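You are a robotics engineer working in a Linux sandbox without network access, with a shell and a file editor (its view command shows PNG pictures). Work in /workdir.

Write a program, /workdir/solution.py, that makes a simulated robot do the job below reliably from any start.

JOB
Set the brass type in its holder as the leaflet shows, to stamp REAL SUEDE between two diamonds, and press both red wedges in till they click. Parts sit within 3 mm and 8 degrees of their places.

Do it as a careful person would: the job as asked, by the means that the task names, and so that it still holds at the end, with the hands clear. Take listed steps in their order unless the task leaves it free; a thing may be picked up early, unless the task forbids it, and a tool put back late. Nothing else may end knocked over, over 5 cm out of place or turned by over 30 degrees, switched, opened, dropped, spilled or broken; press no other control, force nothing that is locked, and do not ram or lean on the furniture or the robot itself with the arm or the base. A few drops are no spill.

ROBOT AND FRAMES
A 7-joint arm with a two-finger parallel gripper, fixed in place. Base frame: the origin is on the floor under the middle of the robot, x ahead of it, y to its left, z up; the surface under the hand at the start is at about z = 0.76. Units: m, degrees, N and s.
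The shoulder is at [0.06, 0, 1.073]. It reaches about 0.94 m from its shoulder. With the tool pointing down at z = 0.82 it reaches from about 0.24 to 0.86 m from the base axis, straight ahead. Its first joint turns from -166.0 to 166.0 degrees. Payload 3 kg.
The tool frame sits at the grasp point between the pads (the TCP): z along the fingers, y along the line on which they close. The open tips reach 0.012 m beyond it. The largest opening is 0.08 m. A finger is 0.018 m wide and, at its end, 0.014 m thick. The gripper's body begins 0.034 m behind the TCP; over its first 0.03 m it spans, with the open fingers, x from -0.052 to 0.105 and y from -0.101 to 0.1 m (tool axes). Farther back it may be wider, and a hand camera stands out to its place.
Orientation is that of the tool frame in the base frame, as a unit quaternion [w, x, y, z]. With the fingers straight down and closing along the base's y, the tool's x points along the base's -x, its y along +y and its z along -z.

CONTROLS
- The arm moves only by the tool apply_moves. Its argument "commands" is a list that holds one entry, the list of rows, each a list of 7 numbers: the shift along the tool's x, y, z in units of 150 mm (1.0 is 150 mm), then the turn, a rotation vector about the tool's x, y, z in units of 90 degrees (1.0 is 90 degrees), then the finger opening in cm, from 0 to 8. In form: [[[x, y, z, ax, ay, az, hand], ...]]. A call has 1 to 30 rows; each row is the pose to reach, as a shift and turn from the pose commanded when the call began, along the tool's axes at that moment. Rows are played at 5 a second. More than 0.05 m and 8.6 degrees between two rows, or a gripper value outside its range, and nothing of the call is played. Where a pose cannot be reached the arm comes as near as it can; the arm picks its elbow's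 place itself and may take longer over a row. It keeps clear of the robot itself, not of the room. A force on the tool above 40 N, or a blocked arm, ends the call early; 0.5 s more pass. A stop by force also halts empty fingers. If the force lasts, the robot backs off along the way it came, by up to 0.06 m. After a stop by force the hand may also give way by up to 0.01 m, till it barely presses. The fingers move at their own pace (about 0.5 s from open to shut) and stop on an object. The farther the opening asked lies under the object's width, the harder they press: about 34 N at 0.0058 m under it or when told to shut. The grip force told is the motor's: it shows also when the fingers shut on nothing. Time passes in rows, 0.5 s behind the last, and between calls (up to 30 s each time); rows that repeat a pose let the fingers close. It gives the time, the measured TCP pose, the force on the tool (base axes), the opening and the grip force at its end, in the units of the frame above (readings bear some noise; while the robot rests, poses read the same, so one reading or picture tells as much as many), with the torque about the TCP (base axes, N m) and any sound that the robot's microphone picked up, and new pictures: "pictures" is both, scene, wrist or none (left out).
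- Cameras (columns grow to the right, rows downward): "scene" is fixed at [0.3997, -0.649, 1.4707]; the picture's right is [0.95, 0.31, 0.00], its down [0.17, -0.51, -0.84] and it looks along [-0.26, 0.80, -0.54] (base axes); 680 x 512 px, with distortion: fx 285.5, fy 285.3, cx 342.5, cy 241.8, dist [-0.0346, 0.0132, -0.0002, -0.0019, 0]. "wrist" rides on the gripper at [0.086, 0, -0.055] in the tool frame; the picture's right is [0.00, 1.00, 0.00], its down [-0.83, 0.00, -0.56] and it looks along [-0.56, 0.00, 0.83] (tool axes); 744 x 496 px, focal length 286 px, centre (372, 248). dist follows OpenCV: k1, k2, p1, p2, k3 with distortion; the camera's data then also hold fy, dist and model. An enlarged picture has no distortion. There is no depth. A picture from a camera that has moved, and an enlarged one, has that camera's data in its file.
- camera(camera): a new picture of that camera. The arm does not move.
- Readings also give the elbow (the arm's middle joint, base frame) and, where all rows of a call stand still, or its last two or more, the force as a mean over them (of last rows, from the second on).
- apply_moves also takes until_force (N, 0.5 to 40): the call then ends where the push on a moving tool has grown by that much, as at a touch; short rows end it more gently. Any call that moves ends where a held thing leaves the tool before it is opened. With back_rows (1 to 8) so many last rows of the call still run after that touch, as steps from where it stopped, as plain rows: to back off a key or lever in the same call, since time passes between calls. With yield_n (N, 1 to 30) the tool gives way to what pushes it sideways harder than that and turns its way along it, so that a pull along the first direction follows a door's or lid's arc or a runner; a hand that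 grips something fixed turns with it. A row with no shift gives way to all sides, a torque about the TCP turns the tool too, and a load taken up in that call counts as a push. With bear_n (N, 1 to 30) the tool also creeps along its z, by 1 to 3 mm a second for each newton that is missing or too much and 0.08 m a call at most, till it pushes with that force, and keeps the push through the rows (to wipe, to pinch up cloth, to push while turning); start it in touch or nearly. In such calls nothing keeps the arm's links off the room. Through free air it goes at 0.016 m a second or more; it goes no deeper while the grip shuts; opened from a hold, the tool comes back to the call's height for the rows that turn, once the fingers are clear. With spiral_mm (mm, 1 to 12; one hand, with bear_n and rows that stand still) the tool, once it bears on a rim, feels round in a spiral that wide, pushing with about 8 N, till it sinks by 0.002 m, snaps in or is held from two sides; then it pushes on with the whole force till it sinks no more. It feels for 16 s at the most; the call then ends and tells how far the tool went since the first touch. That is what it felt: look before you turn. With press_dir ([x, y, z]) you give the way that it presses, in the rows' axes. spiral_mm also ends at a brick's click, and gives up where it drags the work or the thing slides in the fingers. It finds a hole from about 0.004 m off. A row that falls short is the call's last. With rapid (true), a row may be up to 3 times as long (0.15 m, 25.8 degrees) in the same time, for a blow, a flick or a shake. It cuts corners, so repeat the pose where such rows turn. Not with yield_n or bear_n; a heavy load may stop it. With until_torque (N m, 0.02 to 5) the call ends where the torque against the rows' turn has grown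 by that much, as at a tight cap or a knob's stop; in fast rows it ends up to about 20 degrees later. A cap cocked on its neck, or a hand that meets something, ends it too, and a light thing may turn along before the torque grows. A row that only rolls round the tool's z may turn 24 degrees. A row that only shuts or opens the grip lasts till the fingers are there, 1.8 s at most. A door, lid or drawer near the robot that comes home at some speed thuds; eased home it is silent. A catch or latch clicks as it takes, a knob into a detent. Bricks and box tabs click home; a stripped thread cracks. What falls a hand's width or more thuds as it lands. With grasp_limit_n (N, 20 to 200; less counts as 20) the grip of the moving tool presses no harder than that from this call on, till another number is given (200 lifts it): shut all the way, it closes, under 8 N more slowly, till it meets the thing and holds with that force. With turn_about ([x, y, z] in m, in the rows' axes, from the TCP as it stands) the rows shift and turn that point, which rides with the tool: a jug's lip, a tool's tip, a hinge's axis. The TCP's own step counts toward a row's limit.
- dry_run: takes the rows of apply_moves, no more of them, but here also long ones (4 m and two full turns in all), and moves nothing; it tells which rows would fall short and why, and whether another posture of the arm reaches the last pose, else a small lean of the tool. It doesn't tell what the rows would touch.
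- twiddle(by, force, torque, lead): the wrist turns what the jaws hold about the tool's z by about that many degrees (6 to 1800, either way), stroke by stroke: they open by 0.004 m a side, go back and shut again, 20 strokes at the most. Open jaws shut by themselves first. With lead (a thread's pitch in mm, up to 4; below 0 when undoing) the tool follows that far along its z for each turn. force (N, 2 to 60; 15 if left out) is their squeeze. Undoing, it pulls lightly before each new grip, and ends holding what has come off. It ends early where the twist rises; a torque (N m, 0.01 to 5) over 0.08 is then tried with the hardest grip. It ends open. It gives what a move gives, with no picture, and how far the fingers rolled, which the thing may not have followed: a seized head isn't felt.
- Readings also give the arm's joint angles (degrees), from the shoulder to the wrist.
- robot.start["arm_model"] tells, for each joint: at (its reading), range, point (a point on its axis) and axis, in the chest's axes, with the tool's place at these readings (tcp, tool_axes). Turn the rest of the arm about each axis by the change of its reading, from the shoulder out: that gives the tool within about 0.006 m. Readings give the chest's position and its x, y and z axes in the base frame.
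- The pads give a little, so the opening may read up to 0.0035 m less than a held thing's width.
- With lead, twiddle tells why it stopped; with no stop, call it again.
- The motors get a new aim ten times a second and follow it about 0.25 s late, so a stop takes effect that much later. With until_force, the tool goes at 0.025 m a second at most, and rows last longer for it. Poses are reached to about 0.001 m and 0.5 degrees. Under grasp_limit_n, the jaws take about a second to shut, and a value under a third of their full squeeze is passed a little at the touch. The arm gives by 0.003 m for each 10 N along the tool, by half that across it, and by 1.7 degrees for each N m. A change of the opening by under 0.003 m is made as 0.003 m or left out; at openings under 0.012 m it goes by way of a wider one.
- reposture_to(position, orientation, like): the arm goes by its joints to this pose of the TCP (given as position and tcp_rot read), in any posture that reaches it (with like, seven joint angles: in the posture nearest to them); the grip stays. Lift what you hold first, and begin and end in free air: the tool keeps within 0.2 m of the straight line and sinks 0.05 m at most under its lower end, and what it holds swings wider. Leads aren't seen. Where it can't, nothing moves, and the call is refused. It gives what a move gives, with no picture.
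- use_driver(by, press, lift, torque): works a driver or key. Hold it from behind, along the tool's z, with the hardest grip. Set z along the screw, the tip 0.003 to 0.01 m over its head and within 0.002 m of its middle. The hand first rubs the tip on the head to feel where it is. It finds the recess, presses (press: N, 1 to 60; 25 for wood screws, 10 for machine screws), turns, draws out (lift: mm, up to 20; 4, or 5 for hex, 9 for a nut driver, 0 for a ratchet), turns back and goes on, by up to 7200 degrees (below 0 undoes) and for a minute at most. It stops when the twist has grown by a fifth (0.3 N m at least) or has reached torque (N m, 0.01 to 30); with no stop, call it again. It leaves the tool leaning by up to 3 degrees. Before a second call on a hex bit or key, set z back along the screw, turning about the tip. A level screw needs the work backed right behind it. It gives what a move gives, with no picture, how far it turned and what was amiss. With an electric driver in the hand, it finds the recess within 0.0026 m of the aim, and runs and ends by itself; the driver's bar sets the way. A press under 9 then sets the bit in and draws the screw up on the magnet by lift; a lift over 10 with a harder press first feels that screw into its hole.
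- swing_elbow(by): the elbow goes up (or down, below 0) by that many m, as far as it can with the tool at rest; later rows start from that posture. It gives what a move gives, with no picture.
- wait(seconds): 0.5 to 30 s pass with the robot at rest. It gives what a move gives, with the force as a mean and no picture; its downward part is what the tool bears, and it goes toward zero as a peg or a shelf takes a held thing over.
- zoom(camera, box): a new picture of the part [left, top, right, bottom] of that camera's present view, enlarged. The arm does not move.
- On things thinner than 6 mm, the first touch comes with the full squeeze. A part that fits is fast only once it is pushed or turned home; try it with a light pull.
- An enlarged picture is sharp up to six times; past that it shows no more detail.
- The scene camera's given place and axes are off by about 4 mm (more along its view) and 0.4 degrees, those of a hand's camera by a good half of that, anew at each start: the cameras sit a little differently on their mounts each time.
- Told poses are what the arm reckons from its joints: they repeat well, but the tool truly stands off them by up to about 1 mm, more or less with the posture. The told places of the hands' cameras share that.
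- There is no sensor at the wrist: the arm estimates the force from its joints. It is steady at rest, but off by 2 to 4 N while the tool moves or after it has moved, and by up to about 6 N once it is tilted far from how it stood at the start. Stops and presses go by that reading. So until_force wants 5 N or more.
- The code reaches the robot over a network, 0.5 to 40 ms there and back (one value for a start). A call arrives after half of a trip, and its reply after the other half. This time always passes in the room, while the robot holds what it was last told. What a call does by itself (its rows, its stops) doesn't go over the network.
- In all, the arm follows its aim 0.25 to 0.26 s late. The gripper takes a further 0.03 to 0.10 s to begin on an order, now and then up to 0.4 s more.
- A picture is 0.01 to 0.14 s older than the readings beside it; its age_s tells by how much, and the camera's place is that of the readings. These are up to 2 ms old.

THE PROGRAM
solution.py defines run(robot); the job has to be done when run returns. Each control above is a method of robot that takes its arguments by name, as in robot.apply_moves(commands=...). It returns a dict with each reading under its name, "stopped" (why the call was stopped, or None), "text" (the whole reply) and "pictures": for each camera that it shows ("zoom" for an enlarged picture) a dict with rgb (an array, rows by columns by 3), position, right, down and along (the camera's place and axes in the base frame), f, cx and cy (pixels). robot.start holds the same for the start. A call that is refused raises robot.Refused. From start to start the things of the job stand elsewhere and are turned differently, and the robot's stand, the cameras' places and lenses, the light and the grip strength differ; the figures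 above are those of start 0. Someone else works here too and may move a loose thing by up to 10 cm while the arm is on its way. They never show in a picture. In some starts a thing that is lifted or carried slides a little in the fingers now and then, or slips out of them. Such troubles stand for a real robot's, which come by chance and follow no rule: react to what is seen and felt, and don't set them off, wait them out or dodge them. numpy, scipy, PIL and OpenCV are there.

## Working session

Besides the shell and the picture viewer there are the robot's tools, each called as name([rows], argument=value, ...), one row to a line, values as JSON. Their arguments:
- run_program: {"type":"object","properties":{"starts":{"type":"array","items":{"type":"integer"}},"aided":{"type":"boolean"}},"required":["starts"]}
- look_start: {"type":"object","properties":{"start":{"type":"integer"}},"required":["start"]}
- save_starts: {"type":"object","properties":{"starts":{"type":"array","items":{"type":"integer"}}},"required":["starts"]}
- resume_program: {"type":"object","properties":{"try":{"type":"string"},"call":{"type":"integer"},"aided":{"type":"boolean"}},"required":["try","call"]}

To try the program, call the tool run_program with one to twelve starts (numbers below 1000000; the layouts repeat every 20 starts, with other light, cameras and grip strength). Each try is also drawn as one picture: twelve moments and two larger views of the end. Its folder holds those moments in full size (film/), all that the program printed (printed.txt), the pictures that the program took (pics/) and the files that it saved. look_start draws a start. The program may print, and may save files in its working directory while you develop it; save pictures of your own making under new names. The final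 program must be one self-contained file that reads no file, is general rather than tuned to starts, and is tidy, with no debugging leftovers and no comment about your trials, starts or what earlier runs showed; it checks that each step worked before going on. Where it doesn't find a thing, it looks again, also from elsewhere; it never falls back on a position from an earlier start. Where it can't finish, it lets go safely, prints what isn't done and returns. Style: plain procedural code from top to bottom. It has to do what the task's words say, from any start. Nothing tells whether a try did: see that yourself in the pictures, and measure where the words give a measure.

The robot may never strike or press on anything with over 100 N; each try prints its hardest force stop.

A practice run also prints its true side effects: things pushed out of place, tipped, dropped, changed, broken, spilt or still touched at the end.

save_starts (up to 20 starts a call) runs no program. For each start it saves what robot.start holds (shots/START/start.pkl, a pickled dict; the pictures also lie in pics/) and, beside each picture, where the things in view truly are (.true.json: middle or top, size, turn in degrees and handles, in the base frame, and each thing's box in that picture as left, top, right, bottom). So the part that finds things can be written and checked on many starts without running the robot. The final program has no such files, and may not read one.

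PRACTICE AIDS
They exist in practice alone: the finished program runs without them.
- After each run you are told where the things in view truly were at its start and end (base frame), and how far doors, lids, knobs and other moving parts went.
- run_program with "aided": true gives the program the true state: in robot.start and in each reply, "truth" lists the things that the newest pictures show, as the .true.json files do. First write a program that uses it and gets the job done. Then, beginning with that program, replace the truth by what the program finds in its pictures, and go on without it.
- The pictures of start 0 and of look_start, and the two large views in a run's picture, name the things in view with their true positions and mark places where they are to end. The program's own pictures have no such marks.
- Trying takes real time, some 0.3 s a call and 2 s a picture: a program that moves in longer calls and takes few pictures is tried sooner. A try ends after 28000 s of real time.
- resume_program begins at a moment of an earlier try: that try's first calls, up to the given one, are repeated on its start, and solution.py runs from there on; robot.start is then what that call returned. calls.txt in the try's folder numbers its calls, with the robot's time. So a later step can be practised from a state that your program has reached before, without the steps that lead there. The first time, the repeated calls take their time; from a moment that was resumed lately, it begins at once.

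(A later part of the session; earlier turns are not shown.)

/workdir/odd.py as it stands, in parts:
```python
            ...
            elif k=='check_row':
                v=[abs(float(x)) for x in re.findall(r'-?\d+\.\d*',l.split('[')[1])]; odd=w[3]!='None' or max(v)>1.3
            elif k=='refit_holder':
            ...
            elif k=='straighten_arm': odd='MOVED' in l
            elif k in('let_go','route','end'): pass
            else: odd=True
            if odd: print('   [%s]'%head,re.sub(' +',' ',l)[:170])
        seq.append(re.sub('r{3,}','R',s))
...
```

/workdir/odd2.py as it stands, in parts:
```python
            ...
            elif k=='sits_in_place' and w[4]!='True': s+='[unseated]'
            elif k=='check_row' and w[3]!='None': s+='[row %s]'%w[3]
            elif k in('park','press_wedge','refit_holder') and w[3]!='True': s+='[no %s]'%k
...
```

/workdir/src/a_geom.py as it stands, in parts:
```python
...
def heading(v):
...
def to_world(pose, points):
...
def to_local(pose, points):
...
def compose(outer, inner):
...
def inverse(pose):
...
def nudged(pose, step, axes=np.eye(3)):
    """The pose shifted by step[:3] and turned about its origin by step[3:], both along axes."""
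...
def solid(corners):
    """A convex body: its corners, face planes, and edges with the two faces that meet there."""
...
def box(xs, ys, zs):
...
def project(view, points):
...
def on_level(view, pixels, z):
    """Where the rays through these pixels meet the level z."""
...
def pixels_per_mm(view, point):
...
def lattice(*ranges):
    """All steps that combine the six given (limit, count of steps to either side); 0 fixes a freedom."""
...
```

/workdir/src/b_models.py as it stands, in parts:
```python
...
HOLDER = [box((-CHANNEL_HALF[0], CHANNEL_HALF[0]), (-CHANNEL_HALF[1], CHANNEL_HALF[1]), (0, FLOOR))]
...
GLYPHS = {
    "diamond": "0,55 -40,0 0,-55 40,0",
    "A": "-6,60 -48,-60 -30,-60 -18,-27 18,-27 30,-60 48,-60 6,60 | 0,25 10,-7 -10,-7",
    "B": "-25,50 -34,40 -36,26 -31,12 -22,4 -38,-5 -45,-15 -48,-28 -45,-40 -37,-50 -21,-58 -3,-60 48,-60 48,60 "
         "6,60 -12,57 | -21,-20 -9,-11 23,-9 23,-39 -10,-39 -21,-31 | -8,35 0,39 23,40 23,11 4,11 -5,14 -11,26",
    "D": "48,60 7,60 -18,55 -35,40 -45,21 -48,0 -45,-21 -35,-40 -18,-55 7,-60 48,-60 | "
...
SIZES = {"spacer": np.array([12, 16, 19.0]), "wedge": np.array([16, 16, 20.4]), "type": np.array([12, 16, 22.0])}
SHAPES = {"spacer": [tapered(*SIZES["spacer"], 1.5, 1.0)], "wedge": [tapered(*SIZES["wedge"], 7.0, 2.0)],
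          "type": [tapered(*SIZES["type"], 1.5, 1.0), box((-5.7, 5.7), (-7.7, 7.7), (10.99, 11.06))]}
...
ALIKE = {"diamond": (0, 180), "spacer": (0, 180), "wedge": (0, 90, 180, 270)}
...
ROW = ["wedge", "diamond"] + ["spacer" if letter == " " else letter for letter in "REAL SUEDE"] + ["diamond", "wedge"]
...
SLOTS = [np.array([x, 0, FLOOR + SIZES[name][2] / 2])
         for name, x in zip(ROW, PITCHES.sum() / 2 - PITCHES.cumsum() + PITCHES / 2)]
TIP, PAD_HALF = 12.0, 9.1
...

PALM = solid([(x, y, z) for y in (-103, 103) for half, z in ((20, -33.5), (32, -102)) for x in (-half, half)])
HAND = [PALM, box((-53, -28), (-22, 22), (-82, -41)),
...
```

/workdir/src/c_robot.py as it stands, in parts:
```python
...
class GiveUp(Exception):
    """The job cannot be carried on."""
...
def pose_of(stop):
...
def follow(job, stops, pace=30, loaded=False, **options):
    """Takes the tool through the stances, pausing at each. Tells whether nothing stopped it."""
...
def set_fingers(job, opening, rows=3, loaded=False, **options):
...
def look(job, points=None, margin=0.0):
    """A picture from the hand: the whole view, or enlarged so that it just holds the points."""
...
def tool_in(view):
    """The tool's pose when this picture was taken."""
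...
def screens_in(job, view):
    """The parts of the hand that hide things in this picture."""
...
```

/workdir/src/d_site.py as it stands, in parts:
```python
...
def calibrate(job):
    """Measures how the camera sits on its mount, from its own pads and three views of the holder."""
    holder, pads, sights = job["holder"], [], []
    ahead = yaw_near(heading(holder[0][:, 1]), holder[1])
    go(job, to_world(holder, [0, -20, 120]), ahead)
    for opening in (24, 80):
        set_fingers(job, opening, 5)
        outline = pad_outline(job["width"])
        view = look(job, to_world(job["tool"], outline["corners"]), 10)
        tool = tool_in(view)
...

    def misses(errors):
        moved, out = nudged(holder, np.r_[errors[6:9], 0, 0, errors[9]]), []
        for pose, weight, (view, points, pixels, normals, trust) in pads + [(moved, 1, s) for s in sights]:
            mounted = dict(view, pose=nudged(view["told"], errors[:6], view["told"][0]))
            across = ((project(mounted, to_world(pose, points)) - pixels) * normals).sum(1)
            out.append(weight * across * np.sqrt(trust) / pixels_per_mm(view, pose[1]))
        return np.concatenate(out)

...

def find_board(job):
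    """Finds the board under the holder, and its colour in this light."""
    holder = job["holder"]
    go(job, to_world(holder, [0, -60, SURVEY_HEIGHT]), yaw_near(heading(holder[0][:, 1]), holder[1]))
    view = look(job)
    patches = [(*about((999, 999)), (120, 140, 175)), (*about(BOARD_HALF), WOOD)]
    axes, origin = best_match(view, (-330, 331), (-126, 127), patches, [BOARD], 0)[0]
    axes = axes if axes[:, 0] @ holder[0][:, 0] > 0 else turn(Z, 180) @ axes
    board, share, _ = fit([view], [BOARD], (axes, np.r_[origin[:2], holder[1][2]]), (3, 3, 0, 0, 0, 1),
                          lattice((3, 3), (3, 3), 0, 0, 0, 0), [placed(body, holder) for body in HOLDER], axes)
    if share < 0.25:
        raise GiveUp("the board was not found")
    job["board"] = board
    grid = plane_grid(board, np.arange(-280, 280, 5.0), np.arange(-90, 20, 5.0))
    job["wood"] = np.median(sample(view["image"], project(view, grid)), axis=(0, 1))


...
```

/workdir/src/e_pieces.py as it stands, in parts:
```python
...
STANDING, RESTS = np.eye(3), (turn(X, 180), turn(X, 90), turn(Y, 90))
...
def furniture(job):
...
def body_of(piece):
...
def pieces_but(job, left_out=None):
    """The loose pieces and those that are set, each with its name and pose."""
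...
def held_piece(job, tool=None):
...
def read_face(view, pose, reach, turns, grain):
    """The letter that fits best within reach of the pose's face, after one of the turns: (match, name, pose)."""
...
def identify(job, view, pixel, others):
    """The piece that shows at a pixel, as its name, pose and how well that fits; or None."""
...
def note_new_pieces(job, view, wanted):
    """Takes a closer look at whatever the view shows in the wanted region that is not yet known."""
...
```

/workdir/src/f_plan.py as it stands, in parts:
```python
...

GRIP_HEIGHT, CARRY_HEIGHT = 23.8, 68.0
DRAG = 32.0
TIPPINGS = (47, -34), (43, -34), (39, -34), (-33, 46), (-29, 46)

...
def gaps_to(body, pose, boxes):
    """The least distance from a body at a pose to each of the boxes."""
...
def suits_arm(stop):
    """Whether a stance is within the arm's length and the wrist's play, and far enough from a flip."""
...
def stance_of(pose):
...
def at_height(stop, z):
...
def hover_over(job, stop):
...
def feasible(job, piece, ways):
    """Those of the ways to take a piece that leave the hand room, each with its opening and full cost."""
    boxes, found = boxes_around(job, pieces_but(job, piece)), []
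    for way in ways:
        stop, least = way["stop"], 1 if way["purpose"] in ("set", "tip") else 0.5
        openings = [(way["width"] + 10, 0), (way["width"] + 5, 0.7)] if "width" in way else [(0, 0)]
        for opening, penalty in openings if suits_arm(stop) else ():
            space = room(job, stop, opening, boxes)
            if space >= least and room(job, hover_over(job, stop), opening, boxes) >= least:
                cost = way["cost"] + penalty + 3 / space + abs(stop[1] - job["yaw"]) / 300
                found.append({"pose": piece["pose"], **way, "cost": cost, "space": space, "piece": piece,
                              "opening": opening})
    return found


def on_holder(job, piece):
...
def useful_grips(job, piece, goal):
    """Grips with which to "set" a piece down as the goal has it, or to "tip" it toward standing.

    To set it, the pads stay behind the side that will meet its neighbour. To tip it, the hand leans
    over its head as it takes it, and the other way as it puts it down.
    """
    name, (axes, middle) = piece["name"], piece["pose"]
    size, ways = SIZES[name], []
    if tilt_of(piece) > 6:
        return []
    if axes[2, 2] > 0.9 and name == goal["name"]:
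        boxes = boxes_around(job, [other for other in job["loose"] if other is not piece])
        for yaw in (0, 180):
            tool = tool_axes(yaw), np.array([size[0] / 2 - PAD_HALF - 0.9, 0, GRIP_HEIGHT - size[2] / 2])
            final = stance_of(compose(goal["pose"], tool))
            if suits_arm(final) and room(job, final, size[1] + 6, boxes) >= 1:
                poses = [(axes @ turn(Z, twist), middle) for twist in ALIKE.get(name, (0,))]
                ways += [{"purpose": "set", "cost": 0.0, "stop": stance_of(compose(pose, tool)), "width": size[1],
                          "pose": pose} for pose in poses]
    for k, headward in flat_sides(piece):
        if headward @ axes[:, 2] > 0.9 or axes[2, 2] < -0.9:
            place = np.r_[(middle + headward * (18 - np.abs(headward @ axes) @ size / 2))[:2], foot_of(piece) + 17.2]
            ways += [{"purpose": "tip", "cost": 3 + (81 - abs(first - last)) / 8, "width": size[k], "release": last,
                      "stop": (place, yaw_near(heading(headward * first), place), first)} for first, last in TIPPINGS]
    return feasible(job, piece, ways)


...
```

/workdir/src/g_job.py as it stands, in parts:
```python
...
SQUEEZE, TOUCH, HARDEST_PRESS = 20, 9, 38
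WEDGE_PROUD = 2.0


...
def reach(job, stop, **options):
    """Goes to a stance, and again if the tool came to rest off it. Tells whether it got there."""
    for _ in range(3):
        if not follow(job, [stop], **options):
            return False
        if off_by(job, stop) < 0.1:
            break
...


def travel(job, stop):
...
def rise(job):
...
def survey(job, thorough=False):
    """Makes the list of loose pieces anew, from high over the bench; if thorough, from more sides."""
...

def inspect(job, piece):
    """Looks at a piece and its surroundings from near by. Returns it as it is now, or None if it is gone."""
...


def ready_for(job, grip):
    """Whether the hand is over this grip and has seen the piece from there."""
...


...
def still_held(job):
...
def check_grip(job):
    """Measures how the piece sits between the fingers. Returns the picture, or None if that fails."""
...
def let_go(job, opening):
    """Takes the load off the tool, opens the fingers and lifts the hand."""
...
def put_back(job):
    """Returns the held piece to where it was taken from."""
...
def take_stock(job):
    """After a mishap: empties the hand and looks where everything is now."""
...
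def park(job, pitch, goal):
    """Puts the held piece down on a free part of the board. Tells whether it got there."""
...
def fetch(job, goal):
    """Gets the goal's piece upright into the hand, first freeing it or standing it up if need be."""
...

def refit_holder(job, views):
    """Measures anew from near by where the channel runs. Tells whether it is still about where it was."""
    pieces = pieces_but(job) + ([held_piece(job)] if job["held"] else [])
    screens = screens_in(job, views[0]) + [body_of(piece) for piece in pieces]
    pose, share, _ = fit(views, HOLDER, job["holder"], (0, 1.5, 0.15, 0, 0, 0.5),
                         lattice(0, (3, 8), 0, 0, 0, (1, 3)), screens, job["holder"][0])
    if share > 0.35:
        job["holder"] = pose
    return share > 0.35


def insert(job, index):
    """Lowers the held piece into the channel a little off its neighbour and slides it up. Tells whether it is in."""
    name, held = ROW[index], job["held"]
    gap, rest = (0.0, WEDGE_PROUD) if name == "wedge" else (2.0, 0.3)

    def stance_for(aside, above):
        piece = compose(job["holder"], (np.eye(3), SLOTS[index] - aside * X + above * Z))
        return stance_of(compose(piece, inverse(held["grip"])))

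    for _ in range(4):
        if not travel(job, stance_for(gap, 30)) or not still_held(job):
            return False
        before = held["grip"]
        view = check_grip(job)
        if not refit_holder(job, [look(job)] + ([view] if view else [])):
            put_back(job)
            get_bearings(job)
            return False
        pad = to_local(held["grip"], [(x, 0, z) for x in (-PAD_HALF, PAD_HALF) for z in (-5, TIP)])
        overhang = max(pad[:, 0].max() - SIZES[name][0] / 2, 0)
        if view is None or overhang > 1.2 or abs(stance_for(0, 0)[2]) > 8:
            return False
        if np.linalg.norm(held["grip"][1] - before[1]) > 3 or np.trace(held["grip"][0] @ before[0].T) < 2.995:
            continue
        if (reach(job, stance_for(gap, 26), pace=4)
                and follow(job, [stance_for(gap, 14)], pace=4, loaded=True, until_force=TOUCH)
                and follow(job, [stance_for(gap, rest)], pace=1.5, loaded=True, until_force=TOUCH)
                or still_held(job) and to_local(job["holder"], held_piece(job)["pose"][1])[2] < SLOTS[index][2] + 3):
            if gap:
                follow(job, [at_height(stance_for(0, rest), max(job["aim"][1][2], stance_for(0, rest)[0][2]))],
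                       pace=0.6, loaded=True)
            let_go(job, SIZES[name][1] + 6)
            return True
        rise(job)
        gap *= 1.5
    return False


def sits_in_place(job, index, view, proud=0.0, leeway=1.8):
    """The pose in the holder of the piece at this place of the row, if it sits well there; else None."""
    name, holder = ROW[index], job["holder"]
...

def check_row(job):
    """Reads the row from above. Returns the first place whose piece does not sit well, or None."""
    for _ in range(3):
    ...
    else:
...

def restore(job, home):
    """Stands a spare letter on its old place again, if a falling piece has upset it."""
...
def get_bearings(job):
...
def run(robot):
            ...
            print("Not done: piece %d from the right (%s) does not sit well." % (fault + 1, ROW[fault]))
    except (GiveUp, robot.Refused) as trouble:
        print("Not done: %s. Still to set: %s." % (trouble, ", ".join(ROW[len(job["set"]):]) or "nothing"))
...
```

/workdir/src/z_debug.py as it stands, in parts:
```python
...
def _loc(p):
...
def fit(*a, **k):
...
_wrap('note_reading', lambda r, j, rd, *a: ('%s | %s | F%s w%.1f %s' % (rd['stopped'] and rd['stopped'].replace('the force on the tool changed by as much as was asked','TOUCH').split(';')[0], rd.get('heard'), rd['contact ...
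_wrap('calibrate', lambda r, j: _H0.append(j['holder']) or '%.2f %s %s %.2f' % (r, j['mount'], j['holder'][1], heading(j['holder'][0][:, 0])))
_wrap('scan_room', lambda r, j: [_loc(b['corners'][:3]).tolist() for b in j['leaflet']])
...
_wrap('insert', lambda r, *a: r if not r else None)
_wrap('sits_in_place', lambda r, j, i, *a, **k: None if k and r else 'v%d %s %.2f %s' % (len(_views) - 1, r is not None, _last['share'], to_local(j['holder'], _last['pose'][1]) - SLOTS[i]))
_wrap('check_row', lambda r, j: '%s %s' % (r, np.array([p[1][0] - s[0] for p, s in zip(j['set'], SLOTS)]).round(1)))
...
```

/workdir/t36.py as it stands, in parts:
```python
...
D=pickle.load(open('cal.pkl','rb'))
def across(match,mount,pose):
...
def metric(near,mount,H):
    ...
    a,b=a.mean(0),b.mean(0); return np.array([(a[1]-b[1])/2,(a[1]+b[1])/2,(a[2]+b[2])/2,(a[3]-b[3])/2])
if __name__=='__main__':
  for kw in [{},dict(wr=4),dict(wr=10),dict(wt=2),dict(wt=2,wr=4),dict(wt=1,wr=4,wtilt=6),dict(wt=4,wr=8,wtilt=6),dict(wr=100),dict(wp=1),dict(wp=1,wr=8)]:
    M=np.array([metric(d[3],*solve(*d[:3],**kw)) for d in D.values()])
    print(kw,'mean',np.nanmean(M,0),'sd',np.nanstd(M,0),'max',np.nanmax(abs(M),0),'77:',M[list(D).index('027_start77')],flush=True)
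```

```bash
cd /workdir && cat > t37.py <<'E'
from t36 import *
def solve2(holder,pads,sights,wp=3,wt=0,wr=0,wtilt=0,wd=1,wz=100):
    n=len(sights)
    def f(e):
        moved=nudged(holder,np.r_[e[6:9],e[10:12]*(wtilt>0),e[9]]); out=[wp*across(m,e[:6],(t[0],to_world(t,e[12:15]))) for t,m in pads]
        for i,s in enumerate(sights): out.append(across(s,e[:6],(moved[0],moved[1]+e[15+3*i:18+3*i]*(wt>0))))
        r=np.concatenate(out); r=np.sign(r)*np.sqrt(2*.09*(np.sqrt(1+r**2/.09)-1))
        return np.r_[r,wr*e[3:6],max(wtilt,1e-3)*e[10:12],wd*e[12:14],wz*e[14],max(wt,1e-3)*e[15:]]
    e=least_squares(f,np.zeros(15+3*n),max_nfev=25).x
    global last; last=e
    return e[:6],nudged(holder,np.r_[e[6:9],0,0,e[9]])
if __name__=='__main__':
  for kw in [dict(wd=.3),dict(wd=.3,wr=4),dict(wd=.5,wt=2,wr=4),dict(wd=1,wt=3,wr=4),dict(wd=.3,wt=2,wr=4,wtilt=6),dict(wd=.3,wt=1,wr=2,wtilt=3),dict(wd=.3,wt=2,wr=4,wp=1),dict(wd=1,wr=4,wp=1)]:
    M=[];Ds=[]
    for d in D.values(): M.append(metric(d[3],*solve2(*d[:3],**kw))); Ds.append(np.r_[last[12:14],last[3:6]])
    M=np.array(M); k=list(D).index('027_start77')
    print(kw,'mean',np.nanmean(M,0),'sd',np.nanstd(M,0),'max',np.nanmax(abs(M),0),'77:',M[k],'\n     d,rot mean',np.mean(Ds,0),'sd',np.std(Ds,0),Ds[k],flush=True)
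E
time timeout 500 python3 t37.py
```

```text
{'wd': 0.3} mean [-0.17  0.07  0.21 -0.16] sd [0.49 0.26 0.21 0.12] max [1.46 1.02 0.57 0.49] 77: [ 0.33  0.17  0.12 -0.04] 
     d,rot mean [-0.17  0.06  0.05 -0.08  0.09] sd [0.44 0.19 0.21 0.14 0.13] [-1.41  0.08 -0.25 -0.06  0.19]
{'wd': 0.3, 'wr': 4} mean [-0.15  0.07  0.2  -0.15] sd [0.46 0.26 0.2  0.1 ] max [1.37 1.02 0.57 0.44] 77: [ 0.28  0.17  0.13 -0.07] 
     d,rot mean [-0.16  0.03  0.04 -0.05  0.07] sd [0.42 0.17 0.18 0.1  0.11] [-1.47  0.05 -0.21 -0.03  0.17]
{'wd': 0.5, 'wt': 2, 'wr': 4} mean [ 0.04  0.04  0.12 -0.1 ] sd [0.4  0.26 0.2  0.1 ] max [1.23 0.85 0.37 0.25] 77: [-0.11  0.14  0.34 -0.16] 
     d,rot mean [-0.03  0.06 -0.   -0.06  0.07] sd [0.43 0.17 0.14 0.1  0.1 ] [-1.7  -0.01 -0.13 -0.02  0.17]
{'wd': 1, 'wt': 3, 'wr': 4} mean [ 0.01  0.04  0.13 -0.11] sd [0.36 0.26 0.19 0.09] max [0.94 0.84 0.39 0.25] 77: [-0.05  0.14  0.33 -0.14] 
     d,rot mean [-0.05  0.05  0.   -0.05  0.07] sd [0.4  0.16 0.14 0.1  0.1 ] [-1.64 -0.   -0.14 -0.02  0.17]
{'wd': 0.3, 'wt': 2, 'wr': 4, 'wtilt': 6} mean [ 0.05  0.05  0.13 -0.08] sd [0.4  0.26 0.21 0.09] max [1.26 0.84 0.39 0.23] 77: [-0.12  0.15  0.35 -0.14] 
     d,rot mean [ 0.01  0.05 -0.03 -0.05  0.07] sd [0.44 0.16 0.14 0.09 0.1 ] [-1.69 -0.03 -0.15 -0.01  0.17]
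{'wd': 0.3, 'wt': 1, 'wr': 2, 'wtilt': 3} mean [ 0.18  0.05  0.13 -0.05] sd [0.54 0.26 0.23 0.09] max [2.27 0.83 0.4  0.23] 77: [ 0.04  0.15  0.33 -0.09] 
     d,rot mean [ 0.15  0.06 -0.06 -0.07  0.08] sd [0.52 0.17 0.15 0.11 0.12] [-1.52 -0.03 -0.2  -0.    0.18]
{'wd': 0.3, 'wt': 2, 'wr': 4, 'wp': 1} mean [ 0.09  0.03  0.1  -0.07] sd [0.38 0.27 0.2  0.1 ] max [0.98 0.84 0.36 0.22] 77: [-0.1   0.13  0.32 -0.14] 
     d,rot mean [ 0.01  0.1  -0.04 -0.06  0.03] sd [0.44 0.21 0.15 0.11 0.07] [-1.7   0.04 -0.15 -0.02  0.09]
{'wd': 1, 'wr': 4, 'wp': 1} mean [-0.12  0.07  0.2  -0.13] sd [0.47 0.27 0.2  0.11] max [1.38 1.04 0.57 0.44] 77: [ 0.34  0.15  0.12 -0.02] 
     d,rot mean [-0.12  0.06  0.02 -0.06  0.06] sd [0.4  0.2  0.19 0.12 0.16] [-1.34  0.08 -0.26 -0.03  0.12]
real	0m18.565s
user	0m36.504s
sys	0m0.287s
```

```bash
cd /workdir && ls runs/027_start77/pics | head -8; cat runs/027_start77/pics/00[0-3]*wrist*.json | head -c 1200; echo; cat > t38.py <<'E'
from t36 import *
def bundle(d,free_f,free_d,use_near=True):
    holder,pads,sights,near,mount,H=d; sights=sights+([n[0] for n in near[::2]] if use_near else [])
    def fm(m,e): return (dict(m[0],f=m[0]['f']*(1+.01*e[15]*free_f)),)+m[1:]
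    def f(e):
        moved=nudged(holder,np.r_[e[6:9],e[10:12],e[9]]); out=[across(fm(m,e),e[:6],(t[0],to_world(t,e[12:15]*[1,1,0]*free_d))) for t,m in pads]
        out+=[across(fm(s,e),e[:6],moved) for s in sights]
        r=np.concatenate(out); r=np.sign(r)*np.sqrt(2*.09*(np.sqrt(1+r**2/.09)-1))
        return np.r_[r,.01*e[10:]]
    r=least_squares(f,np.zeros(16),max_nfev=25); return r.x,r.cost
for r in ('027_start77','027_start73','026_start62','026_start66','027_start75'):
    for ff,fd in((0,0),(1,0),(0,1),(1,1)):
        e,c=bundle(D[r],ff,fd); print(r[-2:],'f' if ff else '-','d' if fd else '-','cost %.0f'%c,'mount',e[:6],'tilt',e[10:12],'d',e[12:14],'f%% %.2f'%e[15],'z %.2f'%(D[r][0][1][2]+e[8]))
E
python3 t38.py
```

```text
000_scene.json
000_scene.png
000_wrist.json
000_wrist.png
003_wrist.json
003_wrist.png
006_zoom.json
006_zoom.png
{"position": [0.3134, 0.2131, 1.1513], "right": [-0.0005, 1.0, -0.0008], "down": [0.8286, 0.0009, 0.5598], "along": [0.5598, -0.0004, -0.8286], "f": 286.3, "cx": 372.0, "cy": 248.0, "age_s": 0.048}{"position": [0.2406, 0.1273, 1.2439], "right": [-0.4724, 0.8814, -0.0035], "down": [0.7283, 0.3927, 0.5617], "along": [0.4963, 0.2628, -0.8274], "f": 286.3, "cx": 372.0, "cy": 248.0, "age_s": 0.032}
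77 - - cost 347 mount [ 0.13  3.13 -0.35 -0.33 -0.17  0.25] tilt [-0.11  0.07] d [0. 0.] f% 0.00 z 767.28
77 f - cost 347 mount [ 0.13  3.13 -0.32 -0.33 -0.17  0.25] tilt [-0.11  0.07] d [-0.  0.] f% -0.02 z 767.29
77 - d cost 324 mount [ 0.15  3.7  -1.12 -0.32 -0.18  0.25] tilt [-0.12  0.07] d [-1.68  0.2 ] f% 0.00 z 768.23
77 f d cost 324 mount [ 0.15  3.75 -1.01 -0.3  -0.18  0.25] tilt [-0.11  0.07] d [-1.71  0.2 ] f% -0.12 z 768.26
73 - - cost 223 mount [-2.25 -0.58  3.18 -0.25  0.1  -0.16] tilt [ 0.38 -0.13] d [0. 0.] f% 0.00 z 768.86
73 f - cost 200 mount [-2.23 -0.87  1.82 -0.34  0.09 -0.16] tilt [ 0.25 -0.16] d [0. 0.] f% 1.32 z 768.63
73 - d cost 220 mount [-2.18 -0.62  3.22 -0.25  0.07 -0.18] tilt [ 0.37 -0.13] d [0.13 0.21] f% 0.00 z 768.80
73 f d cost 195 mount [-2.18 -1.03  1.93 -0.35  0.07 -0.18] tilt [ 0.24 -0.16] d [0.44 0.2 ] f% 1.38 z 768.40
62 - - cost 231 mount [-3.61 -2.04  5.   -0.48  0.02 -0.16] tilt [ 0.26 -0.18] d [0. 0.] f% 0.00 z 769.06
62 f - cost 230 mount [-3.63 -1.98  5.24 -0.47  0.03 -0.15] tilt [ 0.28 -0.19] d [0. 0.] f% -0.22 z 769.09
62 - d cost 225 mount [-3.49 -2.07  5.01 -0.49 -0.03 -0.23] tilt [ 0.23 -0.19] d [0.09 0.33] f% 0.00 z 769.03
62 f d cost 224 mount [-3.51 -2.01  5.16 -0.47 -0.02 -0.22] tilt [ 0.24 -0.2 ] d [0.05 0.33] f% -0.15 z 769.07
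66 - - cost 184 mount [ 1.34  1.5  -2.24 -0.06 -0.01 -0.36] tilt [ 0.38 -0.48] d [0. 0.] f% 0.00 z 769.08
66 f - cost 184 mount [ 1.33  1.51 -2.14 -0.05 -0.01 -0.35] tilt [ 0.39 -0.49] d [0. 0.] f% -0.10 z 769.09
66 - d cost 182 mount [ 1.35  1.34 -2.06 -0.07 -0.01 -0.36] tilt [ 0.38 -0.48] d [0.42 0.07] f% 0.00 z 768.85
66 f d cost 182 mount [ 1.35  1.35 -1.98 -0.07 -0.01 -0.36] tilt [ 0.39 -0.49] d [0.41 0.07] f% -0.08 z 768.86
75 - - cost 157 mount [-0.93  0.3   6.42 -0.14  0.12 -0.25] tilt [ 0.11 -0.01] d [0. 0.] f% 0.00 z 769.19
75 f - cost 156 mount [-0.94  0.4   6.75 -0.11  0.12 -0.25] tilt [ 0.13 -0.02] d [0. 0.] f% -0.30 z 769.21
75 - d cost 154 mount [-0.88  0.18  6.51 -0.16  0.1  -0.28] tilt [ 0.11 -0.02] d [0.28 0.19] f% 0.00 z 769.06
75 f d cost 153 mount [-0.88  0.31  6.74 -0.13  0.1  -0.28] tilt [ 0.12 -0.03] d [0.18 0.19] f% -0.24 z 769.12
```

```bash
cd /workdir
cat > t39.py <<'E'
from t36 import *
def solve3(holder,pads,sights,wp=1,wr=0):
    def f(e):
        out=[wp*across(m,e[:6],t) for t,m in pads]+[across(s,e[:6],nudged(holder,np.r_[e[7+3*i:10+3*i],0,0,e[6]])) for i,s in enumerate(sights)]
        return np.concatenate(out+[np.repeat(e[3:6],wr)])
    e=least_squares(f,np.zeros(16),loss='soft_l1',f_scale=.3).x
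    return e[:6],[nudged(holder,np.r_[s,0,0,e[6]]) for s in e[7:].reshape(3,3)]
for kw in [dict(wp=1),dict(wp=3),dict(wp=1,wr=16),dict(wp=1,wr=50),dict(wp=2,wr=30)]:
    M=[];Rr=[]
    for r,d in D.items():
        m,Hs=solve3(*d[:3],**kw); Rr.append(m[3:]); o=[]
        for (view,*_),pose in d[3]:
            sgn=np.sign(tool_in(view)[0][:,0]@Hs[0][0][:,0]); H=Hs[2] if sgn>0 else Hs[0]
            t=to_local(pose,tool_in(view)[1]); P=to_world(pose,[t[0],0,36]); mv=dict(view,pose=nudged(view['told'],m,view['told'][0]))
            x=to_local(H,on_level(mv,project(view,P),H[1][2]+36))[0]-t[0]; z=to_local(H,to_world(mv['pose'],to_local(view['pose'],P)))[2]-36
            Rv=Rotation.from_matrix(H[0].T@mv['pose'][0]@view['pose'][0].T@pose[0]).as_rotvec(degrees=True)
            o.append((sgn*x,z,sgn*Rv[1],sgn*Rv[0],Rv[2]))
        M.append(np.mean(o,0))
    M=np.array(M); print(kw,'x,z,pitch,roll,yaw mean',M.mean(0),'sd',M.std(0),'max',abs(M).max(0),'77',M[list(D).index('027_start77')],'rot sd',np.std(Rr,0))
E
python3 t39.py
```

```text
{'wp': 1} x,z,pitch,roll,yaw mean [ 0.14  0.02 -0.06  0.04  0.01] sd [0.36 0.19 0.11 0.24 0.03] max [0.85 0.44 0.27 0.55 0.08] 77 [ 0.06  0.14 -0.07 -0.13  0.02] rot sd [0.19 0.23 0.25]
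{'wp': 3} x,z,pitch,roll,yaw mean [ 0.04  0.07 -0.11  0.01  0.02] sd [0.34 0.18 0.1  0.2  0.03] max [0.72 0.45 0.3  0.5  0.08] 77 [-0.02  0.18 -0.11 -0.17  0.03] rot sd [0.17 0.14 0.15]
{'wp': 1, 'wr': 16} x,z,pitch,roll,yaw mean [ 0.13  0.03 -0.07  0.02  0.02] sd [0.33 0.17 0.09 0.22 0.03] max [0.8  0.4  0.23 0.51 0.09] 77 [ 0.01  0.17 -0.1  -0.14  0.03] rot sd [0.15 0.12 0.06]
{'wp': 1, 'wr': 50} x,z,pitch,roll,yaw mean [ 0.1   0.04 -0.08  0.01  0.02] sd [0.32 0.16 0.09 0.21 0.03] max [0.73 0.36 0.25 0.5  0.09] 77 [-0.07  0.21 -0.14 -0.13  0.03] rot sd [0.11 0.08 0.05]
{'wp': 2, 'wr': 30} x,z,pitch,roll,yaw mean [ 0.08  0.05 -0.09 -0.    0.02] sd [0.32 0.16 0.09 0.2  0.03] max [0.73 0.39 0.23 0.48 0.09] 77 [-0.06  0.2  -0.13 -0.16  0.03] rot sd [0.13 0.09 0.08]
```

```bash
cd /workdir && python3 - <<'E'
def sub(p,old,new):
    s=open(p).read(); assert s.count(old)==1,(p,old,s.count(old)); open(p,'w').write(s.replace(old,new))
def block(p,a,b,new):
    s=open(p).read(); i=s.index(a); j=s.index(b,i) if b else len(s); open(p,'w').write(s[:i]+new+s[j:])
d,f,g,b='src/d_site.py','src/f_plan.py','src/g_job.py','src/b_models.py'
block(d,'    def misses(errors):','def find_board','''    def holders(errors):
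        return [nudged(holder, np.r_[shift, 0, 0, errors[6]]) for shift in errors[7:].reshape(-1, 3)]

    def misses(errors):
        out = []
        for pose, weight, (view, points, pixels, normals, trust) in pads + list(zip(holders(errors), (1,) * 3, sights)):
            mounted = dict(view, pose=nudged(view["told"], errors[:6], view["told"][0]))
            across = ((project(mounted, to_world(pose, points)) - pixels) * normals).sum(1)
            out.append(weight * across * np.sqrt(trust) / pixels_per_mm(view, pose[1]))
        return np.concatenate(out)

    if len(pads) < 2 or len(sights) < 3:
        raise GiveUp("the camera could not be calibrated")
    errors = least_squares(misses, np.zeros(16), loss="soft_l1", f_scale=0.3).x
    job["mount"] = errors[:6]
    facing_right, job["holder"], facing_left = holders(errors)
    job["holder by side"] = [facing_right, facing_left]


''')
sub(d,'''    """Measures how the camera sits on its mount, from its own pads and three views of the holder."""''',
'''    """Measures how the camera sits on its mount, from its own pads and three views of the level holder.

    The arm's own error depends on its posture, so each view gets its own place for the holder.
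    """''')
sub(b,'''PALM = solid(''','''JAW = box((-PAD_HALF, PAD_HALF), (-11, 11), (-5.5, TIP))
PALM = solid(''')
sub(f,'GRIP_HEIGHT, CARRY_HEIGHT = 23.8, 68.0\nDRAG = 32.0\n','GRIP_HEIGHT, GRIP_BEHIND, CARRY_HEIGHT, DRAG = 24.3, 4.5, 68.0, 32.0\n')
sub(f,'np.array([size[0] / 2 - PAD_HALF - 0.9, 0, GRIP_HEIGHT - size[2] / 2])','np.array([-GRIP_BEHIND, 0, GRIP_HEIGHT - size[2] / 2])')
sub(f,'''    """Those of the ways to take a piece that leave the hand room, each with its opening and full cost."""''','''    """The ways to take a piece that leave the hand room and catch no second piece, with opening and full cost."""''')
sub(f,'''        openings = [(way["width"] + 10, 0), (way["width"] + 5, 0.7)] if "width" in way else [(0, 0)]
        for opening, penalty in openings if suits_arm(stop) else ():
''','''        if not suits_arm(stop) or "width" in way and (gaps_to(JAW, pose_of(stop), boxes)[4:] < 0.6).any():
            continue
        for opening, penalty in [(way["width"] + 10, 0), (way["width"] + 5, 0.7)] if "width" in way else [(0, 0)]:
''')
# job
block(g,'def refit_holder(','def insert(','')
block(g,'def inspect(','def ready_for','''def refit_holder(job, views):
    """Measures anew from near by where the channel runs. Tells whether it is still about where it was.

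    It starts from the last measure that was taken with the hand facing the same way along the channel.
    """
    side = int(job["tool"][0][:, 0] @ job["holder"][0][:, 0] > 0)
    holder = job["holder"] = job["holder by side"][side]
    pieces = pieces_but(job) + ([held_piece(job)] if job["held"] else [])
    screens = screens_in(job, views[0]) + [body_of(piece) for piece in pieces]
    pose, share, _ = fit(views, HOLDER, holder, (0.3, 1.5, 0.15, 0, 0, 0.5),
                         lattice((1.2, 2), (3, 8), 0, 0, 0, (1, 3)), screens, holder[0])
    if share > 0.35:
        job["holder"] = job["holder by side"][side] = pose
    return share > 0.35


def inspect(job, piece):
    """Looks at a piece and its surroundings from near by. Returns it as it is now, or None if it is gone."""
    view, around = look(job, piece["pose"][1][None], 23), look(job)
    if on_holder(job, piece):
        refit_holder(job, [around])
    fresh = identify(job, view, project(view, piece["pose"][1]), pieces_but(job, piece))
    job["loose"] = [other for other in job["loose"] if other is not piece]
    if not fresh:
        return None
    job["loose"].append(fresh)
    if np.linalg.norm(fresh["pose"][1] - piece["pose"][1]) > 8:
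        return dict(fresh)
    note_new_pieces(job, around, lambda spot: np.linalg.norm(spot - fresh["pose"][1]) < 50)
    return fresh


''')
block(g,'def insert(','def check_row','''def insert(job, index):
    """Lowers the held piece into the channel. Tells whether it is in.

    It comes down a little off its neighbour and is slid up to it: type in the channel, a wedge just over it.
    """
    name, held, gap = ROW[index], job["held"], 2.0

    def stance_for(aside, above):
        piece = compose(job["holder"], (np.eye(3), SLOTS[index] - aside * X + above * Z))
        return stance_of(compose(piece, inverse(held["grip"])))

    def feel_to(aside, above, pace):
        return follow(job, [stance_for(aside, above)], pace=pace, loaded=True, until_force=TOUCH)

    for _ in range(4):
        if not travel(job, stance_for(gap, 30)) or not still_held(job):
            return False
        before = held["grip"]
        view = check_grip(job)
        if not refit_holder(job, [look(job)] + ([view] if view else [])):
            put_back(job)
            get_bearings(job)
            return False
        pad = to_local(held["grip"], [(x, 0, z) for x in (-PAD_HALF, PAD_HALF) for z in (-5, TIP)])
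        if view is None or pad[:, 0].max() > SIZES[name][0] / 2 + 1.2 or abs(stance_for(0, 0)[2]) > 8:
            return False
        if np.linalg.norm(held["grip"][1] - before[1]) > 3 or np.trace(held["grip"][0] @ before[0].T) < 2.995:
            continue
        if reach(job, stance_for(gap, 26), pace=4) and feel_to(gap, 14, 4):
            if name == "wedge":
                follow(job, [stance_for(0, 13)], pace=0.6, loaded=True)
            down = feel_to(0, WEDGE_PROUD, 1.5) if name == "wedge" else feel_to(gap, LET_FALL, 1.5)
            above = to_local(job["holder"], held_piece(job)["pose"][1])[2] - SLOTS[index][2]
            if down or still_held(job) and above < 3:
                if name != "wedge":
                    follow(job, [stance_for(0, LET_FALL if down else max(above, 0) + 0.4)], pace=0.6, loaded=True)
                let_go(job, SIZES[name][1] + 6)
                return True
        rise(job)
        gap *= 1.5
    return False


def sits_in_place(job, index, view, proud=0.0):
    """The pose in the holder of the piece at this place of the row, if it sits well there; else None."""
    name, holder = ROW[index], job["holder"]
    neighbours = [piece for k, piece in enumerate(pieces_but(job)) if k != index or index >= len(job["set"])]
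    screens = furniture(job) + screens_in(job, view) + [body_of(piece) for piece in neighbours]
    pose, share, _ = fit([view], SHAPES[name], compose(holder, (np.eye(3), SLOTS[index] + proud * Z)),
                         (2, 0.5, 0.1, 0, 0, 1), lattice((3.5, 12), (0.6, 2), 0, 0, 0, 0), screens, holder[0], 4)
    local = compose(inverse(holder), pose)
    if name in GLYPHS:
        match, read, turned = read_face(view, pose, 0.6, (0,) if name in ALIKE else (0, 180), 0.2)
        share *= match > 0.7 and read == name and turned[0][:, 0] @ pose[0][:, 0] > 0
    if share < 0.4 or abs(local[1][0] - SLOTS[index][0]) > LEEWAY:
        return None
    return local[0], np.r_[local[1][:2], SLOTS[index][2]]


''')
sub(g,'WEDGE_PROUD = 2.0\n','WEDGE_PROUD, LET_FALL, LEEWAY = 2.0, 0.6, 2.7\n')
sub(g,'''    """Reads the row from above. Returns the first place whose piece does not sit well, or None."""''','''    """Reads the row from above. Returns the places whose pieces do not sit well."""''')
block(g,'    job["holder"] = pose\n    for index in range(len(job["set"]))','def restore(','''    job["holder"], faults = pose, []
    for index in range(len(job["set"])):
        if index % 5 == 0:
            view = look(job, to_world(pose, np.array(SLOTS[index:index + 5]) + 10 * Z), 12)
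        seat = sits_in_place(job, index, view)
        if seat:
            job["set"][index] = seat
        else:
            faults.append(index)
    return faults


def type_is_right(job):
    """Checks the type in the row. From its first fault on, the pieces count as loose again."""
    faults = [index for index in check_row(job) if ROW[index] != "wedge"]
    if faults:
        del job["set"][faults[0]:]
        survey(job)
    return not faults


def press_wedge(job, index, yaw):
    """Pushes the wedge down with the shut fingertips, a little at a time. Tells whether it clicked."""
    top = SLOTS[index] + [3.5 * np.sign(SLOTS[index][0]), 0, SIZES["wedge"][2] / 2 + WEDGE_PROUD + TIP]
    travel(job, hover_over(job, (to_world(job["holder"], top), yaw, 0.0)))
    refit_holder(job, [look(job)])
    stop = to_world(job["holder"], top), yaw, 0.0
    set_fingers(job, 0, 6)
    reach(job, at_height(stop, stop[0][2] + 12), pace=8)
    reach(job, at_height(stop, stop[0][2] + 2), pace=3)
    idle, clicked = job["reading"]["contact_force"][2], False
    for depth in np.arange(2, 26, 2.0):
        moved = follow(job, [at_height(stop, stop[0][2] - depth)], pace=1.5, loaded=True)
        clicked = bool(job["reading"].get("heard"))
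        if clicked or not moved or job["reading"]["contact_force"][2] - idle > HARDEST_PRESS - 5:
            break
    follow(job, [at_height(stop, stop[0][2] + 8)], pace=4)
    rise(job)
    return clicked


def set_piece(job, index):
    """Gets the right piece into this place of the row, and presses it home if it is a wedge.

    The type is checked before the last wedge goes in, and again before that locks it.
    """
    wedge, last = ROW[index] == "wedge", index == len(ROW) - 1
    if last and not type_is_right(job):
        return
    for _ in range(12):
        goal = {"name": ROW[index], "pose": compose(job["holder"], (STANDING, SLOTS[index]))}
        fetch(job, goal)
        if insert(job, index):
            view, yaw = look(job, goal["pose"][1][None] + 8 * Z, 24), job["yaw"]
            seat = sits_in_place(job, index, view, WEDGE_PROUD * wedge)
            if seat and last and not type_is_right(job):
                return
            if seat and (not wedge or press_wedge(job, index, yaw) or press_wedge(job, index, yaw)):
                job["set"].append(seat)
                return
        elif job["held"] and still_held(job) and park(job, 0.0, goal):
            continue
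        take_stock(job)
    raise GiveUp("the %s would not go into its place" % ROW[index])


''')
block(g,'        for _ in range(3):\n            while len(job["set"])','    except (GiveUp','''        for _ in range(3 * len(ROW)):
            set_piece(job, len(job["set"]))
            if len(job["set"]) == len(ROW):
                break
        else:
            raise GiveUp("the row would not stay in place")
        if job["mishap"]:
            survey(job)
            for home in spares:
                restore(job, home)
        faults = check_row(job)
        for index in faults:
            print("Not done: piece %d from the right (%s) does not sit well." % (index + 1, ROW[index]))
        if not faults:
            print("Done: the row is set and both wedges have clicked.")
''')
z='src/z_debug.py'
sub(z,"'%.2f %s %s %.2f' % (r, j['mount'], j['holder'][1], heading(j['holder'][0][:, 0]))","'%s %s %.2f %s' % (j['mount'], j['holder'][1], heading(j['holder'][0][:, 0]), [_loc(h[1]).tolist() for h in j['holder by side']])")
sub(z,"None if k and r else","None if len(a) < 2 and r else")
sub('odd.py',"odd=w[3]!='None' or max(v)>1.3","odd=w[3]!='[]' or max(v)>1.6")
sub('odd.py',"l.split('[')[1])]; odd=w[3]!='[]'","l.split('[')[2])]; odd=w[3]!='[]'")
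sub('odd.py',"elif k in('let_go','route','end'): pass","elif k in('let_go','route','end','restore'): pass")
sub('odd.py',"re.sub(' +',' ',l)[:170]","re.sub(' +',' ',l)[:30 if k=='survey' else 130]")
sub('odd2.py',"k=='check_row' and w[3]!='None'","k=='check_row' and w[3]!='[]'")
E
./build.sh dev && awk 'length>120{print FILENAME": "FNR": "length}' src/[a-y]_*.py
```

```text
(no output)
```

run_program(starts=[77,80,81])

```text
start 77: the program ran to its end; ended at 626 s after 538 calls; force stops 0; side effects: none; picture: runs/028_start77/film.png
truly, at the start (base frame, m): diamond type middle [0.279, 0.602, 0.781], turned -45.0 degrees; letter r type middle [0.485, 0.231, 0.781], turned 43.0 degrees; letter e type middle [0.203, 0.513, 0.781], turned 45.0 degrees; letter a type middle [0.172, 0.616, 0.781], turned -45.0 degrees; letter l type middle [0.309, 0.571, 0.781], turned -45.0 degrees; blank spacer middle [0.313, 0.335, 0.778], turned 7.0 degrees; letter s type middle [0.528, 0.284, 0.781], turned 130.0 degrees; letter u type middle [0.255, 0.554, 0.781], turned 120.0 degrees; letter e type middle [0.202, 0.586, 0.781], turned -45.0 degrees; letter d type middle [0.451, 0.27, 0.781], turned -170.0 degrees; letter e type middle [0.571, 0.327, 0.781], turned -10.0 degrees; diamond type middle [0.529, 0.352, 0.781], turned -45.0 degrees; red locking wedge middle [0.282, 0.52, 0.777], turned 153.0 degrees; red locking wedge middle [0.573, 0.214, 0.779], turned -45.0 degrees; letter p type middle [0.482, 0.306, 0.781], turned -45.0 degrees; letter o type middle [0.527, 0.168, 0.781], turned -45.0 degrees
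truly, at the end (base frame, m): diamond type middle [0.351, 0.486, 0.795], turned 135.0 degrees; letter r type middle [0.437, 0.401, 0.795], turned -45.0 degrees; letter e type middle [0.36, 0.478, 0.795], turned -45.0 degrees; letter a type middle [0.419, 0.418, 0.795], turned -45.0 degrees; letter l type middle [0.411, 0.427, 0.795], turned -45.0 degrees; blank spacer middle [0.403, 0.435, 0.792], turned -45.0 degrees; letter s type middle [0.394, 0.444, 0.795], turned -44.0 degrees; letter u type middle [0.385, 0.452, 0.795], turned -44.0 degrees; letter e type middle [0.428, 0.409, 0.795], turned -45.0 degrees; letter d type middle [0.368, 0.469, 0.795], turned -43.0 degrees; letter e type middle [0.377, 0.461, 0.795], turned -44.0 degrees; diamond type middle [0.445, 0.393, 0.795], turned 135.0 degrees; red locking wedge middle [0.34, 0.497, 0.793], turned 45.0 degrees; red locking wedge middle [0.455, 0.383, 0.793], turned -135.0 degrees; type holder middle [0.368, 0.411, 0.781], turned -45.0 degrees; type board middle [0.373, 0.415, 0.764], turned -45.0 degrees
Done: the row is set and both wedges have clicked.

start 80: the program ran to its end; ended at 580 s after 514 calls; force stops 0; side effects: none; picture: runs/028_start80/film.png
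truly, at the start (base frame, m): diamond type middle [0.334, 0.529, 0.781], turned -103.0 degrees; letter r type middle [0.537, 0.158, 0.781], turned -45.0 degrees; letter e type middle [0.257, 0.438, 0.781], turned -45.0 degrees; letter a type middle [0.242, 0.545, 0.781], turned -45.0 degrees; letter l type middle [0.374, 0.489, 0.781], turned 54.0 degrees; blank spacer middle [0.569, 0.135, 0.778], turned -67.0 degrees; letter s type middle [0.583, 0.205, 0.781], turned -45.0 degrees; letter u type middle [0.303, 0.484, 0.781], turned -45.0 degrees; letter e type middle [0.273, 0.515, 0.781], turned -45.0 degrees; letter d type middle [0.506, 0.188, 0.781], turned -45.0 degrees; letter e type middle [0.63, 0.251, 0.781], turned -45.0 degrees; diamond type middle [0.6, 0.282, 0.781], turned -45.0 degrees; red locking wedge middle [0.334, 0.454, 0.779], turned -45.0 degrees; red locking wedge middle [0.649, 0.165, 0.777], turned 86.0 degrees; letter b type middle [0.287, 0.407, 0.781], turned -45.0 degrees; type holder middle [0.439, 0.34, 0.781], turned -45.0 degrees
truly, at the end (base frame, m): diamond type middle [0.421, 0.416, 0.795], turned 135.0 degrees; letter r type middle [0.506, 0.331, 0.795], turned -45.0 degrees; letter e type middle [0.498, 0.34, 0.795], turned -45.0 degrees; letter a type middle [0.49, 0.348, 0.795], turned -45.0 degrees; letter l type middle [0.481, 0.356, 0.795], turned -45.0 degrees; blank spacer middle [0.472, 0.365, 0.792], turned -45.0 degrees; letter s type middle [0.464, 0.373, 0.795], turned -45.0 degrees; letter u type middle [0.455, 0.382, 0.795], turned -45.0 degrees; letter e type middle [0.429, 0.408, 0.795], turned -45.0 degrees; letter d type middle [0.439, 0.399, 0.795], turned -45.0 degrees; letter e type middle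 [0.447, 0.391, 0.795], turned -45.0 degrees; diamond type middle [0.515, 0.322, 0.795], turned 135.0 degrees; red locking wedge middle [0.525, 0.312, 0.793], turned -135.0 degrees; red locking wedge middle [0.411, 0.427, 0.793], turned -45.0 degrees; type holder middle [0.439, 0.34, 0.781], turned -45.0 degrees; type board middle [0.443, 0.345, 0.764], turned -45.0 degrees
Done: the row is set and both wedges have clicked.

start 81: the program ran to its end; ended at 647 s after 599 calls; force stops 0; side effects: none; picture: runs/028_start81/film.png
truly, at the start (base frame, m): diamond type middle [0.35, 0.672, 0.781], turned -45.0 degrees; letter r type middle [0.537, 0.299, 0.781], turned -45.0 degrees; letter e type middle [0.262, 0.6, 0.781], turned 171.0 degrees; letter a type middle [0.243, 0.687, 0.781], turned -45.0 degrees; letter l type middle [0.361, 0.636, 0.781], turned -112.0 degrees; blank spacer middle [0.57, 0.399, 0.778], turned 36.0 degrees; letter s type middle [0.583, 0.346, 0.781], turned -45.0 degrees; letter u type middle [0.303, 0.626, 0.781], turned -45.0 degrees; letter e type middle [0.27, 0.635, 0.781], turned -133.0 degrees; letter d type middle [0.518, 0.332, 0.781], turned 147.0 degrees; letter e type middle [0.63, 0.392, 0.781], turned -45.0 degrees; diamond type middle [0.6, 0.423, 0.781], turned -45.0 degrees; red locking wedge middle [0.32, 0.591, 0.777], turned 0.0 degrees; red locking wedge middle [0.64, 0.272, 0.777], turned -12.0 degrees; letter b type middle [0.287, 0.549, 0.781], turned -45.0 degrees; type holder middle [0.439, 0.482, 0.781], turned -45.0 degrees
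truly, at the end (base frame, m): diamond type middle [0.421, 0.558, 0.795], turned -45.0 degrees; letter r type middle [0.507, 0.472, 0.795], turned -45.0 degrees; letter e type middle [0.43, 0.549, 0.795], turned -45.0 degrees; letter a type middle [0.49, 0.489, 0.795], turned -45.0 degrees; letter l type middle [0.482, 0.498, 0.795], turned -45.0 degrees; blank spacer middle [0.473, 0.506, 0.792], turned -45.0 degrees; letter s type middle [0.464, 0.515, 0.795], turned -45.0 degrees; letter u type middle [0.456, 0.524, 0.795], turned -45.0 degrees; letter e type middle [0.447, 0.532, 0.795], turned -45.0 degrees; letter d type middle [0.438, 0.541, 0.795], turned -45.0 degrees; letter e type middle [0.499, 0.481, 0.795], turned -45.0 degrees; diamond type middle [0.515, 0.464, 0.795], turned 135.0 degrees; red locking wedge middle [0.411, 0.568, 0.793], turned -45.0 degrees; red locking wedge middle [0.526, 0.453, 0.793], turned -45.0 degrees; type holder middle [0.439, 0.482, 0.781], turned -45.0 degrees; type board middle [0.443, 0.486, 0.764], turned -45.0 degrees
Done: the row is set and both wedges have clicked.
```

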